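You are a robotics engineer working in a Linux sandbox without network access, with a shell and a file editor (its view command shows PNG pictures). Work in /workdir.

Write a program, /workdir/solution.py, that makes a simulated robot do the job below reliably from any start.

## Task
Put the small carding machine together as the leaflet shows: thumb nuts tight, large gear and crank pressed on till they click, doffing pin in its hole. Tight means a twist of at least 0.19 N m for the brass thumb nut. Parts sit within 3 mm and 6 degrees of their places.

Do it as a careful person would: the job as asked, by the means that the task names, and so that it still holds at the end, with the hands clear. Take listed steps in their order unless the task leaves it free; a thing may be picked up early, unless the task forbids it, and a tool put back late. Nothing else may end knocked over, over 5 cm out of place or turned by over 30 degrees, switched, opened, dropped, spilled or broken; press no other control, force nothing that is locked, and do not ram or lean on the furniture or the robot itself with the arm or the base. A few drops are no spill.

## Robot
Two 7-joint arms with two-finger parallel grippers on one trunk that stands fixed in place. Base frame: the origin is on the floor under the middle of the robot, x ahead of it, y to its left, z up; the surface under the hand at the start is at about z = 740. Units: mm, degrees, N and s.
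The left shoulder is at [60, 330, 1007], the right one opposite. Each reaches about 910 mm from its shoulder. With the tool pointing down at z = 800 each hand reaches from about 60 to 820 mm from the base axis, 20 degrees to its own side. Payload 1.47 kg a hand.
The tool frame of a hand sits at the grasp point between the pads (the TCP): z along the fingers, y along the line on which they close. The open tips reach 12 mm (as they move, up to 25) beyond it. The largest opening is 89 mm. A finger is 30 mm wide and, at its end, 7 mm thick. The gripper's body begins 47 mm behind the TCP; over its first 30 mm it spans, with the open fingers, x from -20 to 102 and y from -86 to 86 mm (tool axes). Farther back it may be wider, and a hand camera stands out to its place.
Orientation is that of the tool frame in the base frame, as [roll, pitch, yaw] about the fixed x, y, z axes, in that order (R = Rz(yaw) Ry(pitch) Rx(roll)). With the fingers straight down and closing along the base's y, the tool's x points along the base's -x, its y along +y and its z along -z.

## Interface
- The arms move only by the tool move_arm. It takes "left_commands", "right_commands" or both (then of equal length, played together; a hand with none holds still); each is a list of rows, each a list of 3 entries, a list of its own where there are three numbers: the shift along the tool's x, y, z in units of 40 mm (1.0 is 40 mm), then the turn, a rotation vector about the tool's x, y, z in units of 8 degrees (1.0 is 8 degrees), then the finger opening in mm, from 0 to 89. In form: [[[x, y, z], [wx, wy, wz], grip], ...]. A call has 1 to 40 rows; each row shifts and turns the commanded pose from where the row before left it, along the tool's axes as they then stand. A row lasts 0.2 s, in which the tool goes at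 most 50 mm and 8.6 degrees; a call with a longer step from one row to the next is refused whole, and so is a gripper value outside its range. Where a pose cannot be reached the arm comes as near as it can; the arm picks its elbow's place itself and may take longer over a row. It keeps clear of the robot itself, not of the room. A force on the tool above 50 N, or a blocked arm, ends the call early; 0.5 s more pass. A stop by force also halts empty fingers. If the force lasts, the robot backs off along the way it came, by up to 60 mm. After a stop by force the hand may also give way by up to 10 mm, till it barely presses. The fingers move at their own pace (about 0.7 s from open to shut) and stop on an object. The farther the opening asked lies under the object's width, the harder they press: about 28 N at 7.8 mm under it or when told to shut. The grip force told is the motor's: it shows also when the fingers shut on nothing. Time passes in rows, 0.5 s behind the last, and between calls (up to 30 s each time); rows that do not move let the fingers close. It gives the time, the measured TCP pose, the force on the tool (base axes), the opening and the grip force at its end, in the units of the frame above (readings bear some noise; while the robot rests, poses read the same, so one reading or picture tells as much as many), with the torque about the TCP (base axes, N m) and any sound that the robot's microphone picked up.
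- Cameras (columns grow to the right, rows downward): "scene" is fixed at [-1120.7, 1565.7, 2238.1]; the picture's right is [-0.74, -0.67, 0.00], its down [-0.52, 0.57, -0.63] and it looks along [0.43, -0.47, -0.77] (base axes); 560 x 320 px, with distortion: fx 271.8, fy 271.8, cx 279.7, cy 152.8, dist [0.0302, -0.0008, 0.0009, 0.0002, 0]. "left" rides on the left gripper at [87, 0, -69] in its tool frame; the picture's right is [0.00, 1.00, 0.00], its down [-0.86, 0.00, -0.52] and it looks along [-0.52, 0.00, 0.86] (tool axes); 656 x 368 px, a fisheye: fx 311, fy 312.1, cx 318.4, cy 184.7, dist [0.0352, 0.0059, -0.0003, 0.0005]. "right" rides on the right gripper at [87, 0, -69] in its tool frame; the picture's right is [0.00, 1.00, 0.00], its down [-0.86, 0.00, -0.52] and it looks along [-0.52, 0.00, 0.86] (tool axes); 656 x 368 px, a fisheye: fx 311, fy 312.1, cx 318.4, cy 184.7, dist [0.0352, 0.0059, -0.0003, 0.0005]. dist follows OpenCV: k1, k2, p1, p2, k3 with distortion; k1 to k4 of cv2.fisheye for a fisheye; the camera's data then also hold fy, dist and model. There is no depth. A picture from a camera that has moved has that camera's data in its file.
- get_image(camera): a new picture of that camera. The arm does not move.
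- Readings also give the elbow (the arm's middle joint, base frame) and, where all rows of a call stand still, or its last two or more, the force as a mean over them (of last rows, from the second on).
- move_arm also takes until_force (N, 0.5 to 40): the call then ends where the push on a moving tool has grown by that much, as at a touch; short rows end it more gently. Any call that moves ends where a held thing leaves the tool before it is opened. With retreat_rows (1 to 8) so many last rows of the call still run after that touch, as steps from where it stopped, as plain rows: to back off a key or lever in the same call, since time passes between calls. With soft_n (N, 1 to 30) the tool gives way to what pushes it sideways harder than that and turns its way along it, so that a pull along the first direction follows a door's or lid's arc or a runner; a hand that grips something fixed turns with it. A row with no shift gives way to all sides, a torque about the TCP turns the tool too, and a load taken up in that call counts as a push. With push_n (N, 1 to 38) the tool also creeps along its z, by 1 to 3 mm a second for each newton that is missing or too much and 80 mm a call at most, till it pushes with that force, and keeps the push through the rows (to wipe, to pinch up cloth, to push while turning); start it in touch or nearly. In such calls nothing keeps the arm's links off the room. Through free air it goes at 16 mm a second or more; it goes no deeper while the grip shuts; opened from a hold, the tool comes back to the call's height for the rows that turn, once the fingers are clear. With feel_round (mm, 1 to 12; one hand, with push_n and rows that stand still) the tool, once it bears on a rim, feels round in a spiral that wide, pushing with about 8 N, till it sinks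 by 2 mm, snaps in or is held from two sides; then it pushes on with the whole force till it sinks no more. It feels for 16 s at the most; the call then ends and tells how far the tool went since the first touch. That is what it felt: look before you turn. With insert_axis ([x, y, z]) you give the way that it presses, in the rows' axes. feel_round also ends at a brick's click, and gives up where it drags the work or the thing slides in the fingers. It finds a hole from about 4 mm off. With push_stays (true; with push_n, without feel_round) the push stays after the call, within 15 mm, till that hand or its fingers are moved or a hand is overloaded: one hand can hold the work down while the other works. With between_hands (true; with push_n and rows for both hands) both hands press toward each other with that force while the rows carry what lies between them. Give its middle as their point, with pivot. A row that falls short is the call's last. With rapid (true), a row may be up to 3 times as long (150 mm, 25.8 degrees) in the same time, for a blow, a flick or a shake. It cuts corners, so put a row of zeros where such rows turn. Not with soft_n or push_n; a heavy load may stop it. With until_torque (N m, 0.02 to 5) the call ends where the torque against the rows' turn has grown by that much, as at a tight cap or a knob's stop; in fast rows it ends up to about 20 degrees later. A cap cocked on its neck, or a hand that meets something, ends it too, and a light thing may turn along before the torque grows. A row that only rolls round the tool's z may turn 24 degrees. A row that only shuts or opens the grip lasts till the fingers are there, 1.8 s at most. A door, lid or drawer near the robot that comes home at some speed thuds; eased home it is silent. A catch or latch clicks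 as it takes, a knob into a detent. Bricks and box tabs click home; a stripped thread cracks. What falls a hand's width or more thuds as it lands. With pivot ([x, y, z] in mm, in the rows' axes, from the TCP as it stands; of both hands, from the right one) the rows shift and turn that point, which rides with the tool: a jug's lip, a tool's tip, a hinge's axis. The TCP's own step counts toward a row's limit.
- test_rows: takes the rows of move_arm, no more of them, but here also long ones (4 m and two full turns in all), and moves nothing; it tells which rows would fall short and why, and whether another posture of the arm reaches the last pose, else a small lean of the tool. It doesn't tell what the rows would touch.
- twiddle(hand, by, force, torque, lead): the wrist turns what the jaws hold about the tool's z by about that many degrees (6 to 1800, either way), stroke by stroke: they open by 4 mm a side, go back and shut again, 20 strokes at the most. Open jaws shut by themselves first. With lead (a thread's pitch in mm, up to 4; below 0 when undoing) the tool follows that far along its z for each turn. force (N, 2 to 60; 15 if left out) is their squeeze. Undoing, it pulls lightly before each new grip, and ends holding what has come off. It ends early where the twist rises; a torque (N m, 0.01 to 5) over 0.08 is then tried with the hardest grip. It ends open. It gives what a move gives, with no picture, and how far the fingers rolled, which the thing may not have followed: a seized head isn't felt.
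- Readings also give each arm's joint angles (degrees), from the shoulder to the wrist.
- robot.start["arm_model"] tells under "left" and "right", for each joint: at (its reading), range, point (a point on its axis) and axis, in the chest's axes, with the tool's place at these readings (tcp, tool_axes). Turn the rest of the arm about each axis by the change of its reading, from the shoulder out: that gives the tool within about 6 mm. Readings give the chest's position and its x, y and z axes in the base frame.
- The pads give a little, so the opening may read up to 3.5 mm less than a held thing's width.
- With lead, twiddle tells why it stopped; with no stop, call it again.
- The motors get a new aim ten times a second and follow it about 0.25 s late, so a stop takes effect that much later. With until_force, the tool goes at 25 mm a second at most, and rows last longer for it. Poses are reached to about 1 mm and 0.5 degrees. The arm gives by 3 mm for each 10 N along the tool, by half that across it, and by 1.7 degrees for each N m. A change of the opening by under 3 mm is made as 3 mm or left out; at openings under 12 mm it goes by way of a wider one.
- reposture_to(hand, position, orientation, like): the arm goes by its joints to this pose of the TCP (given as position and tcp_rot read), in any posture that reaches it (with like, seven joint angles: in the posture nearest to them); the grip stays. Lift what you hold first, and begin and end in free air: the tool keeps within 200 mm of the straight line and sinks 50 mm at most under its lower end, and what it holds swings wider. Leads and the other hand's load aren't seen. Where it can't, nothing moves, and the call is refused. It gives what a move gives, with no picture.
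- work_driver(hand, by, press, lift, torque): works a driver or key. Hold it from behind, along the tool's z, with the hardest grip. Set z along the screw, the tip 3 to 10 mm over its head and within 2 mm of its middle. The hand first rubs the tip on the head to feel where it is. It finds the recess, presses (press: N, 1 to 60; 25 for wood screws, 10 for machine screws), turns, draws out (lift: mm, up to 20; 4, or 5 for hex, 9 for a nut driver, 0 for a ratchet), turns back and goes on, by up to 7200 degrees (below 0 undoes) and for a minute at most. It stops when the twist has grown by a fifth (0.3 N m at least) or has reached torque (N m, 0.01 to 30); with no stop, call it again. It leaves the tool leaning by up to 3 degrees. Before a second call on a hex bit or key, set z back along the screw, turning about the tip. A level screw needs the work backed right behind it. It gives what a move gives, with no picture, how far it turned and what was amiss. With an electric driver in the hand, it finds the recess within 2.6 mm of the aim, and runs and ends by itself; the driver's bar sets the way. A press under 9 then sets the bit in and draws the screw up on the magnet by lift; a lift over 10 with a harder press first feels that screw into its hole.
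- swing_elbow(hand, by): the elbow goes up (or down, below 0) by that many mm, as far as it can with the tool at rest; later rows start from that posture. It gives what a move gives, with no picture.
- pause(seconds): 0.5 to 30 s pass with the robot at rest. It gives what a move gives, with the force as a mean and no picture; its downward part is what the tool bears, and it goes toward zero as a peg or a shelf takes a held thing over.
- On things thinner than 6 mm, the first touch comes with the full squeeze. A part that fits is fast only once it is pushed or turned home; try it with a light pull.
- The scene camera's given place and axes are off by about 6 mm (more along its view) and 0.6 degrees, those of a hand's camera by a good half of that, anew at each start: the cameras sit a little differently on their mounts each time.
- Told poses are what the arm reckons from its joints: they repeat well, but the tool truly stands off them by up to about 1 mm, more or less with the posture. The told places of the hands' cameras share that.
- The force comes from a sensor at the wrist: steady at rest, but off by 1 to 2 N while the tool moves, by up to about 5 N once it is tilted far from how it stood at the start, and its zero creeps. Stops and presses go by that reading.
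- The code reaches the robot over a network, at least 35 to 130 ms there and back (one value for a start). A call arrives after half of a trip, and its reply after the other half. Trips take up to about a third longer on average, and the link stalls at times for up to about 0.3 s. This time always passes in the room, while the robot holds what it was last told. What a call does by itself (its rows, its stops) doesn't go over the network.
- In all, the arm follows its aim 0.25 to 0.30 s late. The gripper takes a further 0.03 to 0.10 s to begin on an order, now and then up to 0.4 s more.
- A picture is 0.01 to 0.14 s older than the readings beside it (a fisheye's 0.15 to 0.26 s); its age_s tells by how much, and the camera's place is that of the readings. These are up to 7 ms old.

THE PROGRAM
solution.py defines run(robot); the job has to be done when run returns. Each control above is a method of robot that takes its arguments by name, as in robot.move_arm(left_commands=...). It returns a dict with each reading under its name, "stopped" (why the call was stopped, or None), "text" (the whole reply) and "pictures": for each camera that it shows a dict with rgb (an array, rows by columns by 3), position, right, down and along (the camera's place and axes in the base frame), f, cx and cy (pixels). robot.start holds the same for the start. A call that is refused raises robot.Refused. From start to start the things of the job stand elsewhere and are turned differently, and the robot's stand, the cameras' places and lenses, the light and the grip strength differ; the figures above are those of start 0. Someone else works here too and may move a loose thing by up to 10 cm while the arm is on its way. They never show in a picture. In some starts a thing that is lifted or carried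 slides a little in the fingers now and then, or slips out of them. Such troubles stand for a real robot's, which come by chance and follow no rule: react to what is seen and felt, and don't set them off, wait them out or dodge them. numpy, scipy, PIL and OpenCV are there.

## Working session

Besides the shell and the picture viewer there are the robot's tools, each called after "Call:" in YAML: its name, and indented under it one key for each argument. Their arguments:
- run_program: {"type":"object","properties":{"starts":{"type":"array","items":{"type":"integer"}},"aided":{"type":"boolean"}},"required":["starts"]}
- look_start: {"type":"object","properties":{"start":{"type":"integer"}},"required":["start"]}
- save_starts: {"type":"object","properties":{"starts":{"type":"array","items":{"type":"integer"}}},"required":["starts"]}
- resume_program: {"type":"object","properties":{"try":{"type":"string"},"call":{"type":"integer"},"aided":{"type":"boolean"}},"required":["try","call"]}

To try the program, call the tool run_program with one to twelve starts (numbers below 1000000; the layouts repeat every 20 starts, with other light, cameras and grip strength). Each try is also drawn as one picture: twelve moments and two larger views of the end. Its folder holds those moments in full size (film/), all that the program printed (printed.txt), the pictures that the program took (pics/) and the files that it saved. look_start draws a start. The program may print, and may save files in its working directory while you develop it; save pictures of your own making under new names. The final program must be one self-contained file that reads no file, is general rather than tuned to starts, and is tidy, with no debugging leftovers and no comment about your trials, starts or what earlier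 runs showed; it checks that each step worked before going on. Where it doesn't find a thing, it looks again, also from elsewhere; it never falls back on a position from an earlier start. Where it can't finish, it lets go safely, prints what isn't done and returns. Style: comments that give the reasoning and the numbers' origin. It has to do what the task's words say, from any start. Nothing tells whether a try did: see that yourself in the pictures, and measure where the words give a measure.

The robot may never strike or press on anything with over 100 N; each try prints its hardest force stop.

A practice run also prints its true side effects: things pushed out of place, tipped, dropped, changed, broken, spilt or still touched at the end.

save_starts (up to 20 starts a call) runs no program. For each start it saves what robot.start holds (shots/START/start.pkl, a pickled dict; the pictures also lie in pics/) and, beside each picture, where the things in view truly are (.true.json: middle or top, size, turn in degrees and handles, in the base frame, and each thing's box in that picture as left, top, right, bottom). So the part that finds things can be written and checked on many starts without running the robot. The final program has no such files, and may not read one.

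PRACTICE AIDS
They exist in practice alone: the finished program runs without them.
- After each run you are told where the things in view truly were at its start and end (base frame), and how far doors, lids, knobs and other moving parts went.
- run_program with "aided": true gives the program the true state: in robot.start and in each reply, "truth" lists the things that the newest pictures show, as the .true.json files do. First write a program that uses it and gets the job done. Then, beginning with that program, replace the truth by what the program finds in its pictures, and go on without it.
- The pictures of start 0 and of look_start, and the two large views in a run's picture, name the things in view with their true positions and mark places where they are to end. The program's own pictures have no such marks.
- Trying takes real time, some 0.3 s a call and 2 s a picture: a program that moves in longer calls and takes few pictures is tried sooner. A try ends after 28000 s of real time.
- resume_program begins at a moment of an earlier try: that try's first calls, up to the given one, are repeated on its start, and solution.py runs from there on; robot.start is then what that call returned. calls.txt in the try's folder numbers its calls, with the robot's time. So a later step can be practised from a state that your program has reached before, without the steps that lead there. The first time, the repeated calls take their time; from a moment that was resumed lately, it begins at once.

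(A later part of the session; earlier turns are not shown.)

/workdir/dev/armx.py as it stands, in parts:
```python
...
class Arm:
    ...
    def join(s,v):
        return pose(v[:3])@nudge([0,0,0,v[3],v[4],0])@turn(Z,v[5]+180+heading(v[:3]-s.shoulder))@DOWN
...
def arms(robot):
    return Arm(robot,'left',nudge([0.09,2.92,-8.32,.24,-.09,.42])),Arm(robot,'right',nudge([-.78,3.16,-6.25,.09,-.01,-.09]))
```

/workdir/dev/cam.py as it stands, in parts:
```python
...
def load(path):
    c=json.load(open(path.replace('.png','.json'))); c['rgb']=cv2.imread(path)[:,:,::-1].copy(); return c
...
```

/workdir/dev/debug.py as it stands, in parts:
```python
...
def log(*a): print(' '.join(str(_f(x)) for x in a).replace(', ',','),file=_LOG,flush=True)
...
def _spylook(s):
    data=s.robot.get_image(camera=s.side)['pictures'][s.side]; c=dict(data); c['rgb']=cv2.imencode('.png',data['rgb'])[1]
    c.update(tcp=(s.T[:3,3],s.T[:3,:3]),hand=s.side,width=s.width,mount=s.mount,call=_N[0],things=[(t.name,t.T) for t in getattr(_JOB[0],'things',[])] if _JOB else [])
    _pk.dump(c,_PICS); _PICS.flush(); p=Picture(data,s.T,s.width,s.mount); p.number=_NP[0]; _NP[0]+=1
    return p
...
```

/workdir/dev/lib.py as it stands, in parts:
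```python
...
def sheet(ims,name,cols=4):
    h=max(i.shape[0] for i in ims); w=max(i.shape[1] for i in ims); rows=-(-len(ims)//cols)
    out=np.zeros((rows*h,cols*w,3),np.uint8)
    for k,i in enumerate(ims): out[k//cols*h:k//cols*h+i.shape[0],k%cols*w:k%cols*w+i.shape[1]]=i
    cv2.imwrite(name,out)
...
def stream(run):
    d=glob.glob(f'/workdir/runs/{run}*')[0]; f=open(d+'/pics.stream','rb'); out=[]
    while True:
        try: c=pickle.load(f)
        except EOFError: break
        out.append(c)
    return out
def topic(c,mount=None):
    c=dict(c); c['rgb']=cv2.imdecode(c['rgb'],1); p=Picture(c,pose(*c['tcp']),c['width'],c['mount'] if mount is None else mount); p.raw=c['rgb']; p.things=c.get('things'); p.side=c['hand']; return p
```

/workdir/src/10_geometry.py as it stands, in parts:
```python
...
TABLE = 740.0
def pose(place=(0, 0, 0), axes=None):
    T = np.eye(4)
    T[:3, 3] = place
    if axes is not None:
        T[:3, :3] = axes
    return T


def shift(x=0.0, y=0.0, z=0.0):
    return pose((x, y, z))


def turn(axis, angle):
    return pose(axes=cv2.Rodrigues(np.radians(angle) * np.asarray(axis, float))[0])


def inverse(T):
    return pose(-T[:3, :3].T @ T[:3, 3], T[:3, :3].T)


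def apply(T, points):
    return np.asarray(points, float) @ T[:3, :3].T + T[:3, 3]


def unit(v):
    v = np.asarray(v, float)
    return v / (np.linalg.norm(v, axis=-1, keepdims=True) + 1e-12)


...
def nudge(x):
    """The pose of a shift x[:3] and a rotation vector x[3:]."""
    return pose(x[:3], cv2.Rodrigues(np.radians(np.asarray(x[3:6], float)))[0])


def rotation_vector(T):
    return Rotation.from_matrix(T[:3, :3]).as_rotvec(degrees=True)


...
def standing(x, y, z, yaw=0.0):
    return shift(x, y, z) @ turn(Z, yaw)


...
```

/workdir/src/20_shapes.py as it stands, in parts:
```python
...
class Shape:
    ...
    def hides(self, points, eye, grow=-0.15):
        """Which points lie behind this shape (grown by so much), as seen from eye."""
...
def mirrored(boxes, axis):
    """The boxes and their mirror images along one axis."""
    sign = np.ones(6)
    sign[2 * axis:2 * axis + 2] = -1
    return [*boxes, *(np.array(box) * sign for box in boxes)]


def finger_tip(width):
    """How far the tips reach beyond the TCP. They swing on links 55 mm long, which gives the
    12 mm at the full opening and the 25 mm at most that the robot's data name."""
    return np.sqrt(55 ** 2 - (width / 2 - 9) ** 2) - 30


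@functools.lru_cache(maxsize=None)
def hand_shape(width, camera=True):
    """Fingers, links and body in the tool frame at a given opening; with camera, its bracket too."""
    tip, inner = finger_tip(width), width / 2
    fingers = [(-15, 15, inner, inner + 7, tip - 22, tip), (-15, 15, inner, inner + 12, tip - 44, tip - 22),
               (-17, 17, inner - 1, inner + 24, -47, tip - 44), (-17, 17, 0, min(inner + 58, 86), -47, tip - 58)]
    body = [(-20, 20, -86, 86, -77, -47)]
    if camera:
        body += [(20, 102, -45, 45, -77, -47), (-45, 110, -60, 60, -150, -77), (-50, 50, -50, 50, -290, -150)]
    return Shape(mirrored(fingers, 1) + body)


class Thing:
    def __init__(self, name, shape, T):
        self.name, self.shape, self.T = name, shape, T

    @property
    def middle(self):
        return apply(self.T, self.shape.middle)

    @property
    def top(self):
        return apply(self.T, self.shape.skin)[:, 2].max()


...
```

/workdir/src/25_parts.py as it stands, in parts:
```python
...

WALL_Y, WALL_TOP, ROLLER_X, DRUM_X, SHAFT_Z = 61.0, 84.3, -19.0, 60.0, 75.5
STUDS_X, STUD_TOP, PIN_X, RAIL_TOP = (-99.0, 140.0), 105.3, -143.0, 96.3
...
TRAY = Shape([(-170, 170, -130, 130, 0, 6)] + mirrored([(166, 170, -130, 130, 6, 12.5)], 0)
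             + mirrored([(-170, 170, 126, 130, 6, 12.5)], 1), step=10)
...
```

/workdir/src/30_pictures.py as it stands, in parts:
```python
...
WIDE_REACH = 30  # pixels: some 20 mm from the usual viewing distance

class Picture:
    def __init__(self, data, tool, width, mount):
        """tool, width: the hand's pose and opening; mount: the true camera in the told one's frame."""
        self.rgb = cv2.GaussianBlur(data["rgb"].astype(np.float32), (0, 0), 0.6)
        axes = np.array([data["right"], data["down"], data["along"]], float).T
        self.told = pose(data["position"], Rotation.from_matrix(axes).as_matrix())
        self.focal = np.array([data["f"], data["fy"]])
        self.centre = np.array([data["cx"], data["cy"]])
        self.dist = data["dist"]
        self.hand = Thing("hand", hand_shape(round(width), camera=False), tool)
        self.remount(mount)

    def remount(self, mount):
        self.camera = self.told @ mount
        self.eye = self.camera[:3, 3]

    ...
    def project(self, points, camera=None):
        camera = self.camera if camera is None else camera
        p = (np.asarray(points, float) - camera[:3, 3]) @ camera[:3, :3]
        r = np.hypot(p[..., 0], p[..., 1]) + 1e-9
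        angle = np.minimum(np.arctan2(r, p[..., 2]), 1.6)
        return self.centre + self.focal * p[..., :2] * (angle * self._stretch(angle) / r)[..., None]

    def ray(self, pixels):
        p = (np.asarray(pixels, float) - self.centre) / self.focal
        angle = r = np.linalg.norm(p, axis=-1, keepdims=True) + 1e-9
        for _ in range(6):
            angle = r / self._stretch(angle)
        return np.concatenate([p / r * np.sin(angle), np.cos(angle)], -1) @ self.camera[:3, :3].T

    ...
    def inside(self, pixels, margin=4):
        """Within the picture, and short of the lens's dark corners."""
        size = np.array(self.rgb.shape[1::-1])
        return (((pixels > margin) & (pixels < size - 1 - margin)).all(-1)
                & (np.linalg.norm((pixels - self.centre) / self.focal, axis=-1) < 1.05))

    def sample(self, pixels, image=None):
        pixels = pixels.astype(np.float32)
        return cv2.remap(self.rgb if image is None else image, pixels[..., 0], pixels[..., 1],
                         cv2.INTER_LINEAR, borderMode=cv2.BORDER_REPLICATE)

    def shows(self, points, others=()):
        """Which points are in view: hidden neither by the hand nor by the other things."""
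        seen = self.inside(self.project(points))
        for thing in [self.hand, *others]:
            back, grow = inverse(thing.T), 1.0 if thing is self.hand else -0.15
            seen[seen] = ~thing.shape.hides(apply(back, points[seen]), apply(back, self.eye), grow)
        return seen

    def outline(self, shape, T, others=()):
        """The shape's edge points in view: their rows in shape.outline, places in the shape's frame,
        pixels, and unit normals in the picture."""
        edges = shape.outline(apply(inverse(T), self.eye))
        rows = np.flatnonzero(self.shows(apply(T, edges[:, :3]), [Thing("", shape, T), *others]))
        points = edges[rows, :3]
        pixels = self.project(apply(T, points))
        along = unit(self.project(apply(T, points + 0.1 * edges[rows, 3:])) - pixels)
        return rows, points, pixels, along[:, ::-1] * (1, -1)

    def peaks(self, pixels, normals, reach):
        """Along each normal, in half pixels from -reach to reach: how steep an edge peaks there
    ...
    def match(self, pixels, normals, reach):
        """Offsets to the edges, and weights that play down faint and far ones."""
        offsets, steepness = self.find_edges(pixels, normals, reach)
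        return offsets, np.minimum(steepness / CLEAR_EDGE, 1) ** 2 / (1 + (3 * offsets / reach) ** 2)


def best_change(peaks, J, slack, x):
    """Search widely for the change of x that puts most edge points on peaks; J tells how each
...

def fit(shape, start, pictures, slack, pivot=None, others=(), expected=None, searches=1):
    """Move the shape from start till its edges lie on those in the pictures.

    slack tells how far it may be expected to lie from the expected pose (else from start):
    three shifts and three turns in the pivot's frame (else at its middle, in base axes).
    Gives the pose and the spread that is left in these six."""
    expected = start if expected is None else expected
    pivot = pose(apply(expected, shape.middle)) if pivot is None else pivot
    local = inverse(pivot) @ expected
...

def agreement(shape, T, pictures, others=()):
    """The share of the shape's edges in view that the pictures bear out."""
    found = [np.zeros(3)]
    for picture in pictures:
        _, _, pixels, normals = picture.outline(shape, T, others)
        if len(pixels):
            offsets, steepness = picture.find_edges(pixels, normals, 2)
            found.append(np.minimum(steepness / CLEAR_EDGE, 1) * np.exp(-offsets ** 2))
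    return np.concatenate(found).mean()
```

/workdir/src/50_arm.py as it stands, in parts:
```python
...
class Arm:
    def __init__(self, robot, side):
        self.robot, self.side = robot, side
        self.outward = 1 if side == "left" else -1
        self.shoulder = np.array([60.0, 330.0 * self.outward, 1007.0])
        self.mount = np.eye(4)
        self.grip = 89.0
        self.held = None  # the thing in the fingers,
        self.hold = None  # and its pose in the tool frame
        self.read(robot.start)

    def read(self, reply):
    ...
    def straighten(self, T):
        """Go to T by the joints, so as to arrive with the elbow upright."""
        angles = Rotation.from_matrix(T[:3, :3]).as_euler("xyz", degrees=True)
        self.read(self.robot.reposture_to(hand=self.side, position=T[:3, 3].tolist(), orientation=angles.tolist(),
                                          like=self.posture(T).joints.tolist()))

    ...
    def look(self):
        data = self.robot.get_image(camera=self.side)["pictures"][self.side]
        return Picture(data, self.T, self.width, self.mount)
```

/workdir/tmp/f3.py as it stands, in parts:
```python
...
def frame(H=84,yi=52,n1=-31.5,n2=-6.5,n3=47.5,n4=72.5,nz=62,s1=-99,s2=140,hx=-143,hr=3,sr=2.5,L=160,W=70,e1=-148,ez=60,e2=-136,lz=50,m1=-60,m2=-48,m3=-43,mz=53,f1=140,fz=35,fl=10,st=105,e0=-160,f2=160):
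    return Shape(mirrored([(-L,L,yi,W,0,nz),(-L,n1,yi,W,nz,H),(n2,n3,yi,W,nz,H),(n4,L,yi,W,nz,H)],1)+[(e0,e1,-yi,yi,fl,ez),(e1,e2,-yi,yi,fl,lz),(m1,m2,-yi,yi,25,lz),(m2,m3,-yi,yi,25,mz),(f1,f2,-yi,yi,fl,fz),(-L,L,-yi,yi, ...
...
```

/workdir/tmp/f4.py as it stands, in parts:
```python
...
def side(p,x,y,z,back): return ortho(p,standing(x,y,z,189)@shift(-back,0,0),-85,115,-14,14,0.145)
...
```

View /workdir/tmp/a.png

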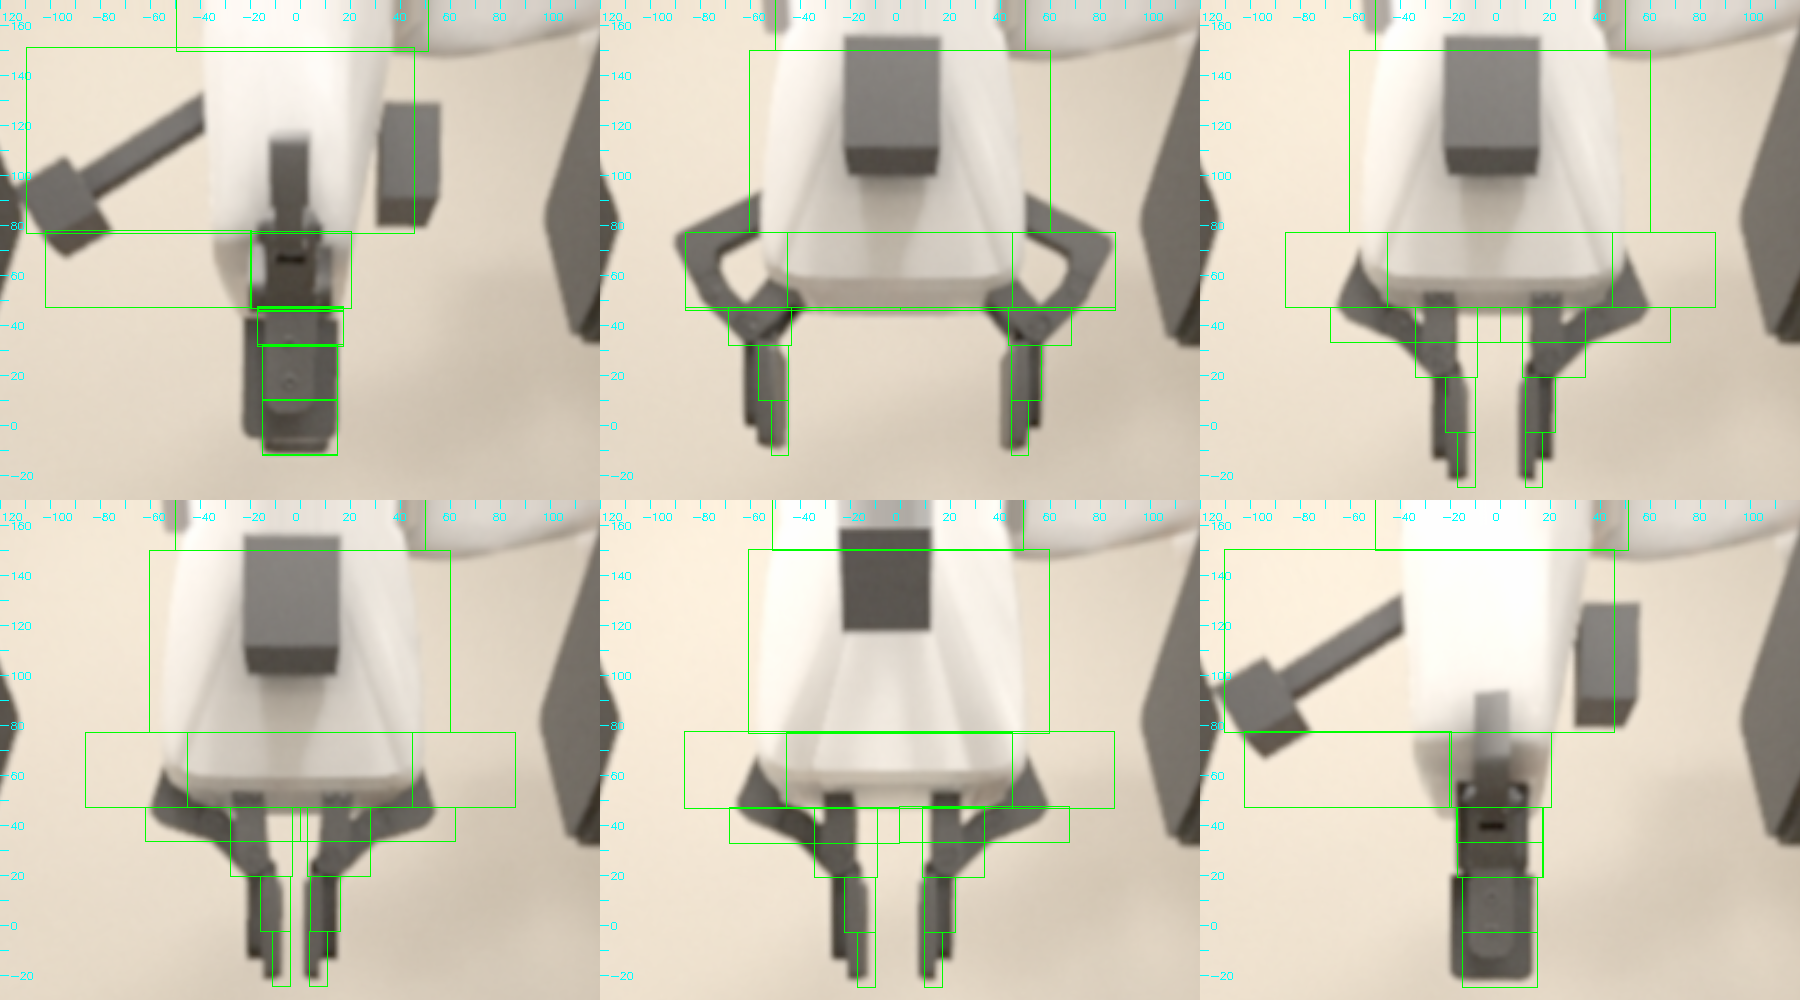

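```bash
cd /workdir && python3 - <<'E'
s=open('src/20_shapes.py').read()
a=s.index('@functools.lru_cache(maxsize=None)\ndef hand_shape'); b=s.index('class Thing')
s=s[:a]+'''@functools.lru_cache(maxsize=None)
def hand_shape(width, whole=True):
    """The hand in the tool frame at a given opening, measured with the other hand's camera.
    Unless whole, only what its own camera can see: fingers, links (as steps) and palm."""
    tip, inner = finger_tip(width), width / 2
    finger = [(-15, 15, inner, inner + 7, tip - 44, tip), (-10, 10, inner, inner + 14, tip - 44, tip - 8),
              (-16, 16, inner, inner + 16, -50, tip - 42)]
    joint, knuckle = np.array([inner + 16, tip - 42]), np.array([55 + 0.36 * width, -35 - 0.38 * width])
    for k in (1, 2, 3):
        out, back = joint + (knuckle - joint) * (k / 3, (k - 0.8) / 3)
        finger.append((-12, 12, inner, out, -80, back))
    body = [(-22, 22, -52, 52, -80, -47)]
    if whole:
        body += [(-37, 37, -52, 52, -160, -70), (72, 112, -18, 18, -105, -66), (37, 90, -8, 8, -135, -90),
                 (-60, -30, -20, 20, -130, -78), (-50, 50, -50, 50, -290, -160)]
    return Shape(mirrored(finger, 1) + body)


'''+s[b:]
open('src/20_shapes.py','w').write(s)
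s=open('src/30_pictures.py').read().replace('camera=False','whole=False')
a=s.index('def fit(shape'); b=s.index('def agreement')
s=s[:a]+'''def align(sightings, x, slack, searches):
    """Change the numbers x, which are expected within slack of zero, till the shapes' edges lie on
    those in the pictures. A sighting is a picture, a shape, its pose as a function of x, and the
    things that may hide it. Gives x and the spread that is left in it."""
    slack = spread = np.maximum(slack, 1e-3)
    for reach in [WIDE_REACH] * searches + [2.5, 2, 1.5]:
        J, found = [], []
        for picture, shape, place, others in sightings:
            T = place(x)
            _, points, pixels, normals = picture.outline(shape, T, others)
            if len(points):
                varied = np.array([apply(place(x + dx), points) for dx in 1e-3 * np.eye(len(x))])
                J.append(((picture.project(varied) - pixels) * normals).sum(2).T / 1e-3)
                found.append(picture.peaks(pixels, normals, reach)[0] if reach == WIDE_REACH
                             else np.stack(picture.match(pixels, normals, reach), 1))
        if not J:
            break
        J, found = np.concatenate(J), np.concatenate(found)
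        if reach == WIDE_REACH:
            x = x + best_change(found, J, slack, x)
        else:
            offsets, weights = found.T
            H = J.T @ (J * weights[:, None]) + np.diag(slack ** -2.0)
            x = x + np.linalg.solve(H, J.T @ (weights * offsets) - x / slack ** 2)
            spread = np.sqrt(np.diag(np.linalg.inv(H)))
    return x, spread


def fit(shape, expected, pictures, slack, pivot=None, others=(), searches=1):
    """The pose near the expected one at which the shape fits the pictures best. slack tells how far
    off it may be: three shifts and three turns in the pivot's frame (else at its middle, in base axes)."""
    pivot = pose(apply(expected, shape.middle)) if pivot is None else pivot
    local = inverse(pivot) @ expected

    def place(x):
        return pivot @ nudge(x) @ local
    return place(align([(picture, shape, place, others) for picture in pictures], np.zeros(6), slack, searches)[0])


def calibrate(pictures, things, others, searches):
    """Find how a camera truly sits on its mount, from things that stand flat at known heights and
    are seen from all sides. Moves the things and the pictures' cameras; gives the mount."""
    def place(x, k, picture):
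        T = things[k].T @ standing(x[6 + 3 * k], x[7 + 3 * k], 0, x[8 + 3 * k])
        return T if picture is None else picture.camera @ inverse(nudge(x)) @ inverse(picture.camera) @ T

    sightings = [(picture, thing.shape, functools.partial(place, k=k, picture=picture),
                  [other for other in others if other is not thing])
                 for k, thing in enumerate(things) for picture in pictures]
    slack = np.r_[2, 2, 4, 0.4, 0.4, 0.4, np.tile((3, 3, 1.5), len(things))]
    x, _ = align(sightings, 0 * slack, slack, searches)
    for k, thing in enumerate(things):
        thing.T = place(x, k, None)
    mount = inverse(pictures[0].told) @ pictures[0].camera @ nudge(x)
    for picture in pictures:
        picture.remount(mount)
    return mount


'''+s[b:]
open('src/30_pictures.py','w').write(s)
E
sed -i 's/SHAFT_Z = 61.0, 84.3, -19.0, 60.0, 75.5/SHAFT_Z = 61.0, 84.3, -19.0, 60.0, 78.0/' src/25_parts.py
cat >> dev/lib.py <<'E'
np.set_printoptions(suppress=True,precision=2,linewidth=200)
SETS=['017_start%d'%n for n in (20,21,22,23,24)]+['019_start45']+['017_start26','017_start27','019_start48','017_start29']+['018_start%d'%n for n in range(30,40)]
def dataset(i):
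    P=[topic(c) for c in stream(SETS[i])[:20]]; d=glob.glob(f'/workdir/runs/{SETS[i]}')[0]
    return [p for p in P if p.side=='left'],[p for p in P if p.side=='right'],pickle.load(open(d+'/truth.pkl','rb'))
E
python3 - <<'E'
exec(open('dev/lib.py').read())
xx,yy=np.meshgrid(np.arange(350,750,6.),np.arange(-500,500,6.)); G=np.stack([xx,yy,xx*0+740],-1)
for i in (1,6,9,12,15):
    L,R,tr=dataset(i)
    for P in (L,R):
        out=[]
        for p in P:
            uv=p.project(G); c=p.sample(uv)[p.inside(uv)]+5
            g=np.log(c[:,1])-np.log(c[:,0])*.5-np.log(c[:,2])*.5; g[c.sum(1)<200]=-1; g2=np.log(c[:,1]/c[:,0])
            sel=(g+g2)>np.percentile(g+g2,80); out.append(np.median(c[sel],0)-5)
        print(i,' '.join('%d,%d,%d'%tuple(o) for o in out))
E
```

```text
1 137,145,131 141,150,135 121,129,115 126,135,121 128,137,123 123,131,117 135,144,130 128,136,122 151,161,145 139,149,134
1 118,127,109 104,113,97 109,118,102 134,144,126 130,141,123 112,121,105 123,133,116 109,117,101 94,102,87 116,126,109
6 131,135,118 135,139,121 118,120,105 120,123,107 126,128,112 122,125,109 126,129,112 123,126,110 118,122,106 132,136,119
6 205,218,185 217,231,198 222,236,203 208,222,192 211,225,193 187,198,170 188,200,173 201,211,176 211,225,197 204,215,183
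9 135,135,102 151,151,114 144,144,109 126,126,95 108,107,80 112,112,84 133,133,101 134,134,101 138,138,104
9 124,133,112 114,122,102 119,128,106 121,130,108 135,145,121 112,120,99 111,119,99 118,126,106 110,118,98 109,117,98
12 125,137,116 124,137,115 118,129,109 109,120,102 122,135,114 110,120,102 103,111,95 120,132,111 132,146,123 117,130,109
12 109,119,101 110,119,102 118,128,109 121,133,113 112,122,104 120,130,112 113,123,105 114,123,105 102,111,94 123,134,114
15 123,133,97 151,164,120 121,131,95 135,147,107 146,159,116 134,145,106 138,150,109 134,145,106 151,163,119 140,153,111
15 129,138,115 118,127,105 136,144,120 151,161,138 137,146,124 146,155,133 121,129,109 127,134,111 126,135,113 133,142,118
```

```bash
cd /workdir && cat >> dev/lib.py <<'E'
KIND=dict(frame=('FRAME',0),block=('BLOCK',0),pan=('PAN',0),roller=('ROLLER',0),drum=('DRUM',0),rail=('RAIL',0),post=('POST',0),gear=('SMALL_GEAR',0),packing=('BRUSH',0),pin=('PIN',0),nut=('NUT',0))
def truth_things(tr):
    out=[]
    for t in tr:
        k=[k for k in KIND if k in t['name']][0]; sh=globals()[KIND[k][0]]; R=turn(Z,t['yaw'])
        if k in('roller','drum'): R=R@turn(X,90)
        th=Thing(k,sh,pose(t['centre'])@R@pose(-sh.middle)); th.tilt=t['tilt']; out.append(th)
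    get=lambda n:[t for t in tr if n in t['name']][0]
    pan,drum=get('pan'),get('drum')
    out.append(Thing('ltray',TRAY,standing(*pan['centre'][:2],740,pan['yaw']+90)@shift(-110.4,70.6,0)))
    out.append(Thing('rtray',TRAY,standing(*drum['centre'][:2],740,drum['yaw']+90)@shift(-64,58.5,0)))
    out[0].T[2,3]=740
    return out
E
cat > tmp/cal.py <<'E'
exec(open('dev/lib.py').read())
import time
res={}
for i in range(20):
    L,R,tr=dataset(i); th=truth_things(tr); by={t.name:t for t in th}; res[i]={}
    F0=by['frame'].T.copy()
    for P,tray in ((L,by['ltray']),(R,by['rtray'])):
        t=time.time(); by['frame'].T=F0.copy()
        for x in (tray,by['frame']): x.T=fit(x.shape,x.T,P,np.array([5,5,.01,.01,.01,2]))
        for k in range(2): m=calibrate(P,[tray,by['frame']],th,1 if k==0 else 0)
        res[i][P[0].side]=m
        print(i,P[0].side[0],m[:3,3],rotation_vector(m),'agree',np.round([agreement(x.shape,x.T,P,[o for o in th if o is not x]) for x in (tray,by['frame'])],2),'frame',by['frame'].T[:2,3]-F0[:2,3],round(time.time()-t,1))
    res[i]['things']=[(t.name,t.T) for t in th]
pickle.dump(res,open('tmp/cal.pkl','wb'))
E
python3 tmp/cal.py
```

```text
0 l [ 1.62 -0.92  1.12] [ 0.32  0.25 -0.35] agree [0.48 0.7 ] frame [-0.69  0.03] 1.9
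0 r [ 1.22  1.12 -6.41] [-0.15  0.06  0.05] agree [0.74 0.73] frame [ 1.5  -0.23] 1.8
1 l [ 1.23 -0.56 -2.08] [0.05 0.03 0.25] agree [0.72 0.72] frame [ 0.3  -0.57] 1.9
1 r [ 0.56 -0.59 -0.58] [0.11 0.06 0.03] agree [0.57 0.7 ] frame [-1.14 -0.02] 1.7
2 l [-2.3  -1.55 -4.56] [-0.15  0.1   0.05] agree [0.72 0.75] frame [0.24 0.91] 1.8
2 r [-2.23 -1.25 -6.92] [-0.25  0.46 -0.01] agree [0.78 0.75] frame [-0.11  1.11] 1.8
3 l [-0.94 -4.94 -4.46] [-0.14 -0.17  0.23] agree [0.54 0.67] frame [-0.94  2.15] 1.8
3 r [ 1.56  0.74 -3.29] [ 0.04 -0.03  0.02] agree [0.71 0.74] frame [1.1  1.21] 1.7
4 l [-5.04  2.99  1.38] [-0.11  0.22 -0.4 ] agree [0.72 0.69] frame [ 1.22 -0.02] 1.4
4 r [-0.6  -0.07  7.31] [ 0.05  0.07 -0.14] agree [0.59 0.75] frame [1.58 0.74] 1.8
5 l [-5.22 -1.81 -4.32] [ 0.1   0.22 -0.41] agree [0.72 0.72] frame [-1.27  0.37] 1.9
5 r [0.61 2.88 5.97] [ 0.42 -0.09 -0.19] agree [0.78 0.75] frame [1.53 0.24] 1.8
6 l [-0.56 -1.49 -9.64] [-0.18  0.11  0.13] agree [0.75 0.7 ] frame [0.77 1.39] 1.7
6 r [-1.18 -0.39  7.55] [-0.28  0.29 -0.24] agree [0.52 0.72] frame [ 0.09 -0.58] 1.7
7 l [ 2.69 -0.61 -3.41] [-0.52 -0.02 -0.01] agree [0.71 0.71] frame [0.33 0.61] 1.8
7 r [-0.32 -1.81  4.56] [ 0.01 -0.3   0.05] agree [0.75 0.76] frame [ 0.27 -0.71] 1.6
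8 l [-0.84 -1.58  2.56] [ 0.04  0.36 -0.46] agree [0.74 0.7 ] frame [ 0.28 -0.03] 1.8
8 r [ 2.78 -1.84 -9.55] [-0.11  0.34  0.23] agree [0.77 0.7 ] frame [ 1.2  -1.01] 1.8
9 l [-0.08 -0.4   3.32] [-0.36 -0.09 -0.11] agree [0.77 0.73] frame [-0.48  0.65] 1.4
9 r [ 4.33  3.45 -0.42] [-0.11 -0.01 -0.21] agree [0.61 0.7 ] frame [ 0.94 -0.91] 1.7
10 l [-1.41 -4.07 -5.77] [ 0.02 -0.13 -0.17] agree [0.72 0.72] frame [ 1.4  -0.18] 1.7
10 r [-0.46 -0.77 -1.27] [-0.28 -0.19  0.04] agree [0.72 0.7 ] frame [ 0.49 -1.01] 1.8
11 l [ 4.45 -2.1   2.68] [ 0.12 -0.34  0.04] agree [0.69 0.71] frame [ 0.14 -0.42] 1.8
11 r [-3.73 -0.39 -5.93] [-0.25  0.05 -0.24] agree [0.75 0.7 ] frame [-0.78  0.82] 1.8
12 l [  2.72   1.12 -10.15] [-0.24  0.35 -0.08] agree [0.63 0.7 ] frame [ 0.22 -0.74] 1.7
12 r [ 1.47 -1.23  1.92] [ 0.18 -0.33  0.42] agree [0.75 0.75] frame [-0.57  0.07] 1.8
13 l [ 3.4   0.01 -4.76] [0.01 0.01 0.15] agree [0.76 0.73] frame [ 0.93 -0.98] 1.9
13 r [ 3.73 -1.58  0.02] [-0.5   0.25 -0.29] agree [0.75 0.74] frame [-1.04  0.56] 1.7
14 l [1.56 5.02 6.36] [0.13 0.08 0.19] agree [0.66 0.66] frame [ 0.14 -0.76] 1.7
14 r [ 1.15 -2.16 -1.14] [-0.4  -0.12  0.32] agree [0.7  0.71] frame [-1.29 -0.62] 1.9
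15 l [-0.77 -1.85 -4.2 ] [-0.41  0.29 -0.24] agree [0.73 0.67] frame [-0.4   1.53] 1.7
15 r [-1.91  2.72 -2.48] [-0.21  0.12  0.04] agree [0.63 0.72] frame [-0.8   0.21] 2.0
16 l [-2.6  -0.39  1.14] [-0.37  0.31  0.02] agree [0.74 0.69] frame [0.2  0.52] 1.8
16 r [ 1.78 -5.67  0.47] [-0.48  0.09  0.01] agree [0.71 0.75] frame [ 0.38 -0.44] 1.9
17 l [ 2.2  -3.28 -3.63] [ 0.02  0.09 -0.08] agree [0.62 0.74] frame [ 0.19 -0.38] 1.9
17 r [ 1.02 -0.07  0.12] [-0.2  -0.49 -0.06] agree [0.76 0.72] frame [-1.52 -0.45] 1.7
18 l [-1.99  4.72 -3.87] [-0.51  0.05 -0.14] agree [0.62 0.69] frame [-0.44 -0.03] 1.7
18 r [-1.13 -3.04  2.9 ] [-0.11 -0.07  0.22] agree [0.75 0.74] frame [0.53 1.32] 1.8
19 l [-3.06  2.15  1.53] [-0.   -0.06 -0.01] agree [0.69 0.75] frame [ 0.2  -0.49] 1.9
19 r [-1.11 -3.75  2.52] [-0.45 -0.18  0.43] agree [0.77 0.67] frame [-1.07  0.54] 1.7
```

```bash
cd /workdir && cat >> dev/lib.py <<'E'
def calibrated(i):
    L,R,tr=dataset(i); c=pickle.load(open('/workdir/tmp/cal.pkl','rb'))[i]; th=truth_things(tr)
    for t,(n,T) in zip(th,c['things']): t.T=T
    for p in L+R: p.remount(c[p.side])
    return L,R,th
E
cat > tmp/col.py <<'E'
exec(open('dev/lib.py').read())
xx,yy=np.meshgrid(np.arange(350,750,6.),np.arange(-500,500,6.)); G=np.stack([xx,yy,xx*0+740],-1)
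def feat(c):
    l=np.log(c+8); return np.stack([l[...,0]-l[...,1],l[...,2]-l[...,1],l[...,1]],-1)
D=collections.defaultdict(list)
for i in range(20):
    L,R,th=calibrated(i)
    for P in (L,R):
        c=np.concatenate([feat(p.sample(p.project(G))[p.inside(p.project(G))]) for p in P[:4]])
        c=c[c[:,2]>np.log(70)]; g=-1.5*c[:,0]-.5*c[:,1]; ref=np.median(c[g>np.percentile(g,75)],0)
        for t in th:
            if (t.middle[1]>by0) != (P is L) if (by0:=th[0].T[1,3]) and t.name!='frame' else False: continue
            if t.name=='nut' and t.tilt: continue
            t.T=fit(t.shape,t.T,P[-4:],np.array([2,2,1,1,1,2]),others=[o for o in th if o is not t and np.linalg.norm(o.middle-t.middle)<150]) if t.name not in('frame','ltray','rtray') else t.T
            sk=t.shape.skin
            if t.name in('drum','roller'): sk=sk[abs(sk[:,2])<43]
            if t.name=='pin': sk=sk[sk[:,2]>60]
            if t.name=='post': sk=sk[(sk[:,2]>12)&(sk[:,2]<58)]
            if t.name=='frame': sk=sk[sk[:,2]>20]
            if t.name=='packing': sk=sk[sk[:,2]>14]
            if 'tray' in t.name: sk=sk[sk[:,2]>12]; sk=sk+np.sign(sk)*(0,0,0)
            sk=sk[np.random.permutation(len(sk))[:400]]
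            for p in P:
                w=apply(t.T,sk); w=w[p.shows(w,[o for o in th if np.linalg.norm(o.middle-t.middle)<300])]
                if len(w)<5: continue
                # well inside the silhouette
                ok=np.ones(len(w),bool)
                if 'tray' not in t.name:
                  for d in ((1.5,0),(-1.5,0),(0,1.5),(0,-1.5)):
                    far=p.eye+p.ray(p.project(w)+d)*900; b=inverse(t.T); ok&=t.shape.hides(apply(b,far),apply(b,p.eye))
                else: w=apply(t.T,np.array([(x,y,12.5) for x in range(-160,160,8) for y in(-128,128)])); w=w[p.shows(w,[o for o in th if o is not t])]; ok=np.ones(len(w),bool)
                if ok.any(): D[t.name.replace('ltray','rim').replace('rtray','rim')].append(feat(p.sample(p.project(w[ok])[None])[0])-ref)
        tray=th[-2] if P is L else th[-1]
        for p in P:
            for name,loc in (('floor',[(x,y,6) for x in range(-160,160,9) for y in range(-120,120,9)]),('table',[(x,y,0) for x in range(-160,200,9) for y in (-145,145,160,190)])):
                w=apply(tray.T,loc); w=w[p.shows(w,[o for o in th if o is not tray])]
                if len(w): D[name].append(feat(p.sample(p.project(w)[None])[0])-ref)
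D={k:np.concatenate(v) for k,v in D.items()}; pickle.dump(D,open('tmp/col.pkl','wb'))
ims=[]
for k,v in D.items():
    print(k,len(v),'u',np.percentile(v[:,0],[5,25,50,75,95]),'v',np.percentile(v[:,1],[5,25,50,75,95]),'l',np.percentile(v[:,2],[5,25,50,75,95]))
    def hist(a,b,ra,rb):
        H=np.histogram2d(b,a,200,[rb,ra])[0][::-1]; im=cv2.applyColorMap((255*(H/H.max())**.4).astype(np.uint8),cv2.COLORMAP_JET)
        for x in np.arange(-2,2,.5):
            u=int((x-ra[0])/(ra[1]-ra[0])*200); cv2.line(im,(u,0),(u,200),(255,255,255) if x==0 else (120,120,120)); u=200-int((x-rb[0])/(rb[1]-rb[0])*200); cv2.line(im,(0,u),(200,u),(255,255,255) if x==0 else (120,120,120))
        return im
    im=np.hstack([hist(v[:,0],v[:,1],(-.3,1.5),(-1.7,.5)),hist(v[:,0],v[:,2],(-.3,1.5),(-2,1))]); cv2.putText(im,k,(5,190),0,.6,(255,255,255),2); ims.append(im)
sheet(ims,'tmp/a.png',4)
E
python3 tmp/col.py
```

```text
frame 38134 u [0.27 0.39 0.45 0.51 0.58] v [-0.74 -0.59 -0.47 -0.35 -0.16] l [-1.05 -0.67 -0.44 -0.11  0.22]
block 69314 u [0.25 0.4  0.5  0.58 0.83] v [-1.15 -0.7  -0.53 -0.37 -0.18] l [-1.1  -0.79 -0.51 -0.12  0.28]
pan 24842 u [0.05 0.07 0.09 0.1  0.12] v [0.04 0.07 0.09 0.11 0.16] l [-0.06  0.26  0.46  0.56  0.63]
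rail 41266 u [0.21 0.3  0.34 0.37 0.42] v [-0.24 -0.16 -0.11 -0.07  0.01] l [-1.03 -0.59 -0.32 -0.17  0.04]
post 14881 u [0.15 0.19 0.22 0.26 0.32] v [-0.25 -0.13 -0.06 -0.01  0.03] l [-1.31 -1.16 -1.06 -0.92 -0.65]
packing 34777 u [0.04 0.06 0.08 0.11 0.17] v [-0.04  0.04  0.09  0.12  0.16] l [-0.15  0.26  0.52  0.59  0.66]
pin 17708 u [0.57 0.73 0.84 0.91 0.98] v [-0.28 -0.21 -0.17 -0.12 -0.05] l [-1.09 -0.85 -0.67 -0.37 -0.09]
nut 6130 u [0.07 0.16 0.26 0.33 0.41] v [-1.08 -0.8  -0.62 -0.44  0.01] l [-0.74 -0.27  0.12  0.39  0.59]
rim 23272 u [0.11 0.18 0.23 0.26 0.3 ] v [-0.24 -0.19 -0.16 -0.13 -0.07] l [-0.08  0.15  0.28  0.37  0.48]
floor 225038 u [0.05 0.06 0.07 0.12 0.75] v [-0.67  0.06  0.1   0.11  0.12] l [-0.45 -0.14  0.02  0.12  0.23]
table 43285 u [-0.01  0.    0.01  0.01  0.11] v [-0.08 -0.01  0.    0.01  0.01] l [-0.33 -0.1  -0.    0.07  0.15]
roller 22795 u [0.04 0.05 0.06 0.08 0.12] v [0.02 0.07 0.09 0.09 0.1 ] l [-0.87 -0.45 -0.3  -0.21 -0.11]
drum 22445 u [0.37 0.57 0.63 0.65 0.68] v [-0.35 -0.32 -0.29 -0.25 -0.1 ] l [-0.78 -0.48 -0.35 -0.25 -0.13]
gear 19805 u [0.59 0.77 0.86 0.93 1.11] v [-1.33 -0.96 -0.76 -0.55 -0.25] l [-1.19 -0.62 -0.39 -0.23 -0.03]
```

View /workdir/tmp/a.png

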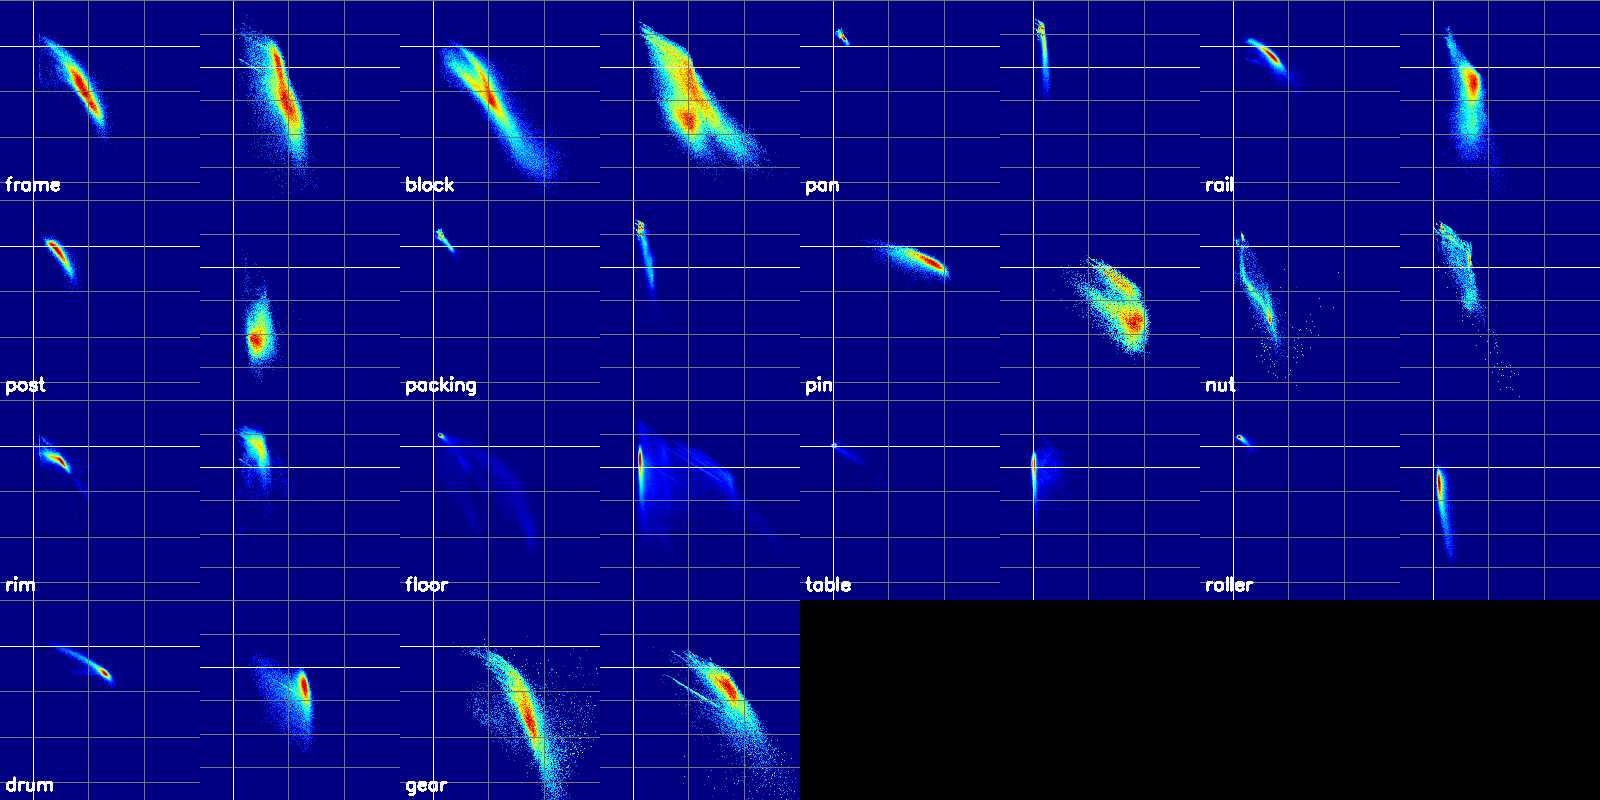

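```bash
cd /workdir
python3 - <<'E'
s=open('/workdir/src/30_pictures.py').read()
s=s.replace('''

class Picture:''','''
# A surface's ranges of hue (degrees: 0 is red, 90 yellow), saturation and lightness (natural logs
# of channel ratios), after the cast of camera and light is taken out by the table's colour.
Paint = collections.namedtuple("Paint", "hue saturation lightness")
ANY_HUE = (-180, 180)
GREEN = Paint((115, 150), (0.08, 0.2), (-0.6, 0.4))
TABLE_TINT = np.array([-0.07, -0.09, 0.0])  # the table's log(R/G), log(B/G) against those of grey


def tints(rgb):
    """log(R/G), log(B/G) and log(G); the offset keeps grain in dark pixels from counting."""
    red, green, blue = np.moveaxis(np.log(rgb + 8), -1, 0)
    return np.stack([red - green, blue - green, green], -1)


def table_tint(pictures):
    """The tint of the greenest quarter of what the pictures show between the arms."""
    grid = plan_grid((350, -500), (750, 500), 6, TABLE).reshape(-1, 3)
    seen = np.concatenate([tints(p.sample(p.project(grid[p.shows(grid)])[None])[0]) for p in pictures])
    seen = seen[seen[:, 2] > np.median(seen[:, 2]) - 0.5]
    greenness = -3 * seen[:, 0] - seen[:, 1]
    return np.median(seen[greenness > np.percentile(greenness, 75)], 0)


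def plan_grid(low, high, cell, z):
    x, y = np.meshgrid(np.arange(low[0], high[0], cell), np.arange(low[1], high[1], cell), indexing="ij")
    return np.stack([x, y, z + 0 * x], -1)


class Picture:''')
s=s.replace('''    def __init__(self, data, tool, width, mount):
        """tool, width: the hand's pose and opening; mount: the true camera in the told one's frame."""''','''    def __init__(self, data, tool, width, mount, tint):
        """tool, width: the hand's pose and opening; mount: the true camera in the told one's frame;
        tint: the table's, as this camera shows it."""''')
s=s.replace('''        self.remount(mount)

    def remount''','''        self.tint, self.painted = tint, {}
        self.remount(mount)

    def remount''')
a=s.index('    def shows('); b=s.index('    def outline(')
s=s[:a]+'''    def looks_like(self, paint):
        """For each pixel, how well it goes with this paint, from 0 to 1."""
        if paint not in self.painted:
            red, blue, lightness = np.moveaxis(tints(self.rgb) - (self.tint - TABLE_TINT).astype(np.float32), -1, 0)
            values = np.degrees(np.arctan2(-blue, red)), np.hypot(red, blue), lightness
            fades = 6, 0.25 * max(paint.saturation[0], 0.1), 0.12
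            beyond = [(value - np.clip(value, *span)) / fade for value, span, fade in zip(values, paint, fades)]
            self.painted[paint] = np.exp(-sum(b ** 2 for b in beyond))
        return self.painted[paint]

    def shows(self, points, others=()):
        """Which points are in view: hidden neither by the hand nor by the other things."""
        seen = self.inside(self.project(points))
        rays = unit(points - self.eye)
        for thing in [self.hand, *others]:
            way = thing.middle - self.eye
            doubt = seen & (way @ way - (rays @ way) ** 2 < thing.shape.radius ** 2)
            if doubt.any():
                back, grow = inverse(thing.T), 1.0 if thing is self.hand else -0.15
                seen[doubt] = ~thing.shape.hides(apply(back, points[doubt]), apply(back, self.eye), grow)
        return seen

'''+s[b:]
s+='''

def plan_view(pictures, paint, grid, others=()):
    """For each point of a grid, how well the pictures agree that there is this paint. What lies
    higher or lower falls on other points in each picture, so the geometric mean thins it out."""
    total, count = np.full(grid.shape[:2], 0.3 * np.log(0.1)), np.full(grid.shape[:2], 0.3)
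    for picture in pictures:
        seen = picture.shows(grid.reshape(-1, 3), others).reshape(count.shape)
        total += seen * np.log(0.1 + picture.sample(picture.project(grid), picture.looks_like(paint)))
        count += seen
    return np.exp(total / count) - 0.1
'''
open('/workdir/src/30_pictures.py','w').write(s)
s=open('/workdir/src/50_arm.py').read()
s=s.replace("self.mount = np.eye(4)\n","self.mount, self.tint = np.eye(4), None\n").replace("self.width, self.mount)","self.width, self.mount, self.tint)")
open('/workdir/src/50_arm.py','w').write(s)
s=open('/workdir/dev/lib.py').read()
s=s.replace("c['mount'] if mount is None else mount)","c['mount'] if mount is None else mount,c.get('tint'))")
s=s.replace('''    return [p for p in P if p.side=='left'],[p''','''    for s in('left','right'):
        Q=[p for p in P if p.side==s]; t=table_tint(Q[:5 if SETS[i]>'018' else 4])
        for p in Q: p.tint=t
    return [p for p in P if p.side=='left'],[p''')
open('/workdir/dev/lib.py','w').write(s)
s=open('/workdir/dev/debug.py').read()
s=s.replace("mount=s.mount,call","mount=s.mount,tint=s.tint,call").replace("s.width,s.mount)","s.width,s.mount,s.tint)")
open('/workdir/dev/debug.py','w').write(s)
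E
python3 - <<'E'
exec(open('dev/lib.py').read())
ims=[]
for i in (5,6,8,9,10,12,13,16,17,18,19,3):
    L,R,tr=dataset(i); n=5 if SETS[i]>'018' else 4
    G=plan_grid((150,-850),(1150,850),4,740)
    a=plan_view(L[:n]+R[:n],GREEN,G)
    b=sum(p.shows(G.reshape(-1,3)).reshape(a.shape)*p.sample(p.project(G),p.looks_like(GREEN)) for p in L[:n]+R[:n])
    w=plan_view(L[:n]+R[:n],Paint(ANY_HUE,(0,.12),(.2,2)),G)
    im=(np.clip(np.dstack([w,a,b/2]),0,1)*255).astype(np.uint8)[::-1,::-1].copy(); cv2.putText(im,str(i),(5,20),0,.6,(255,255,255),2); ims.append(im)
sheet(ims,'tmp/a.png',4)
E
```

```text
(no output)
```

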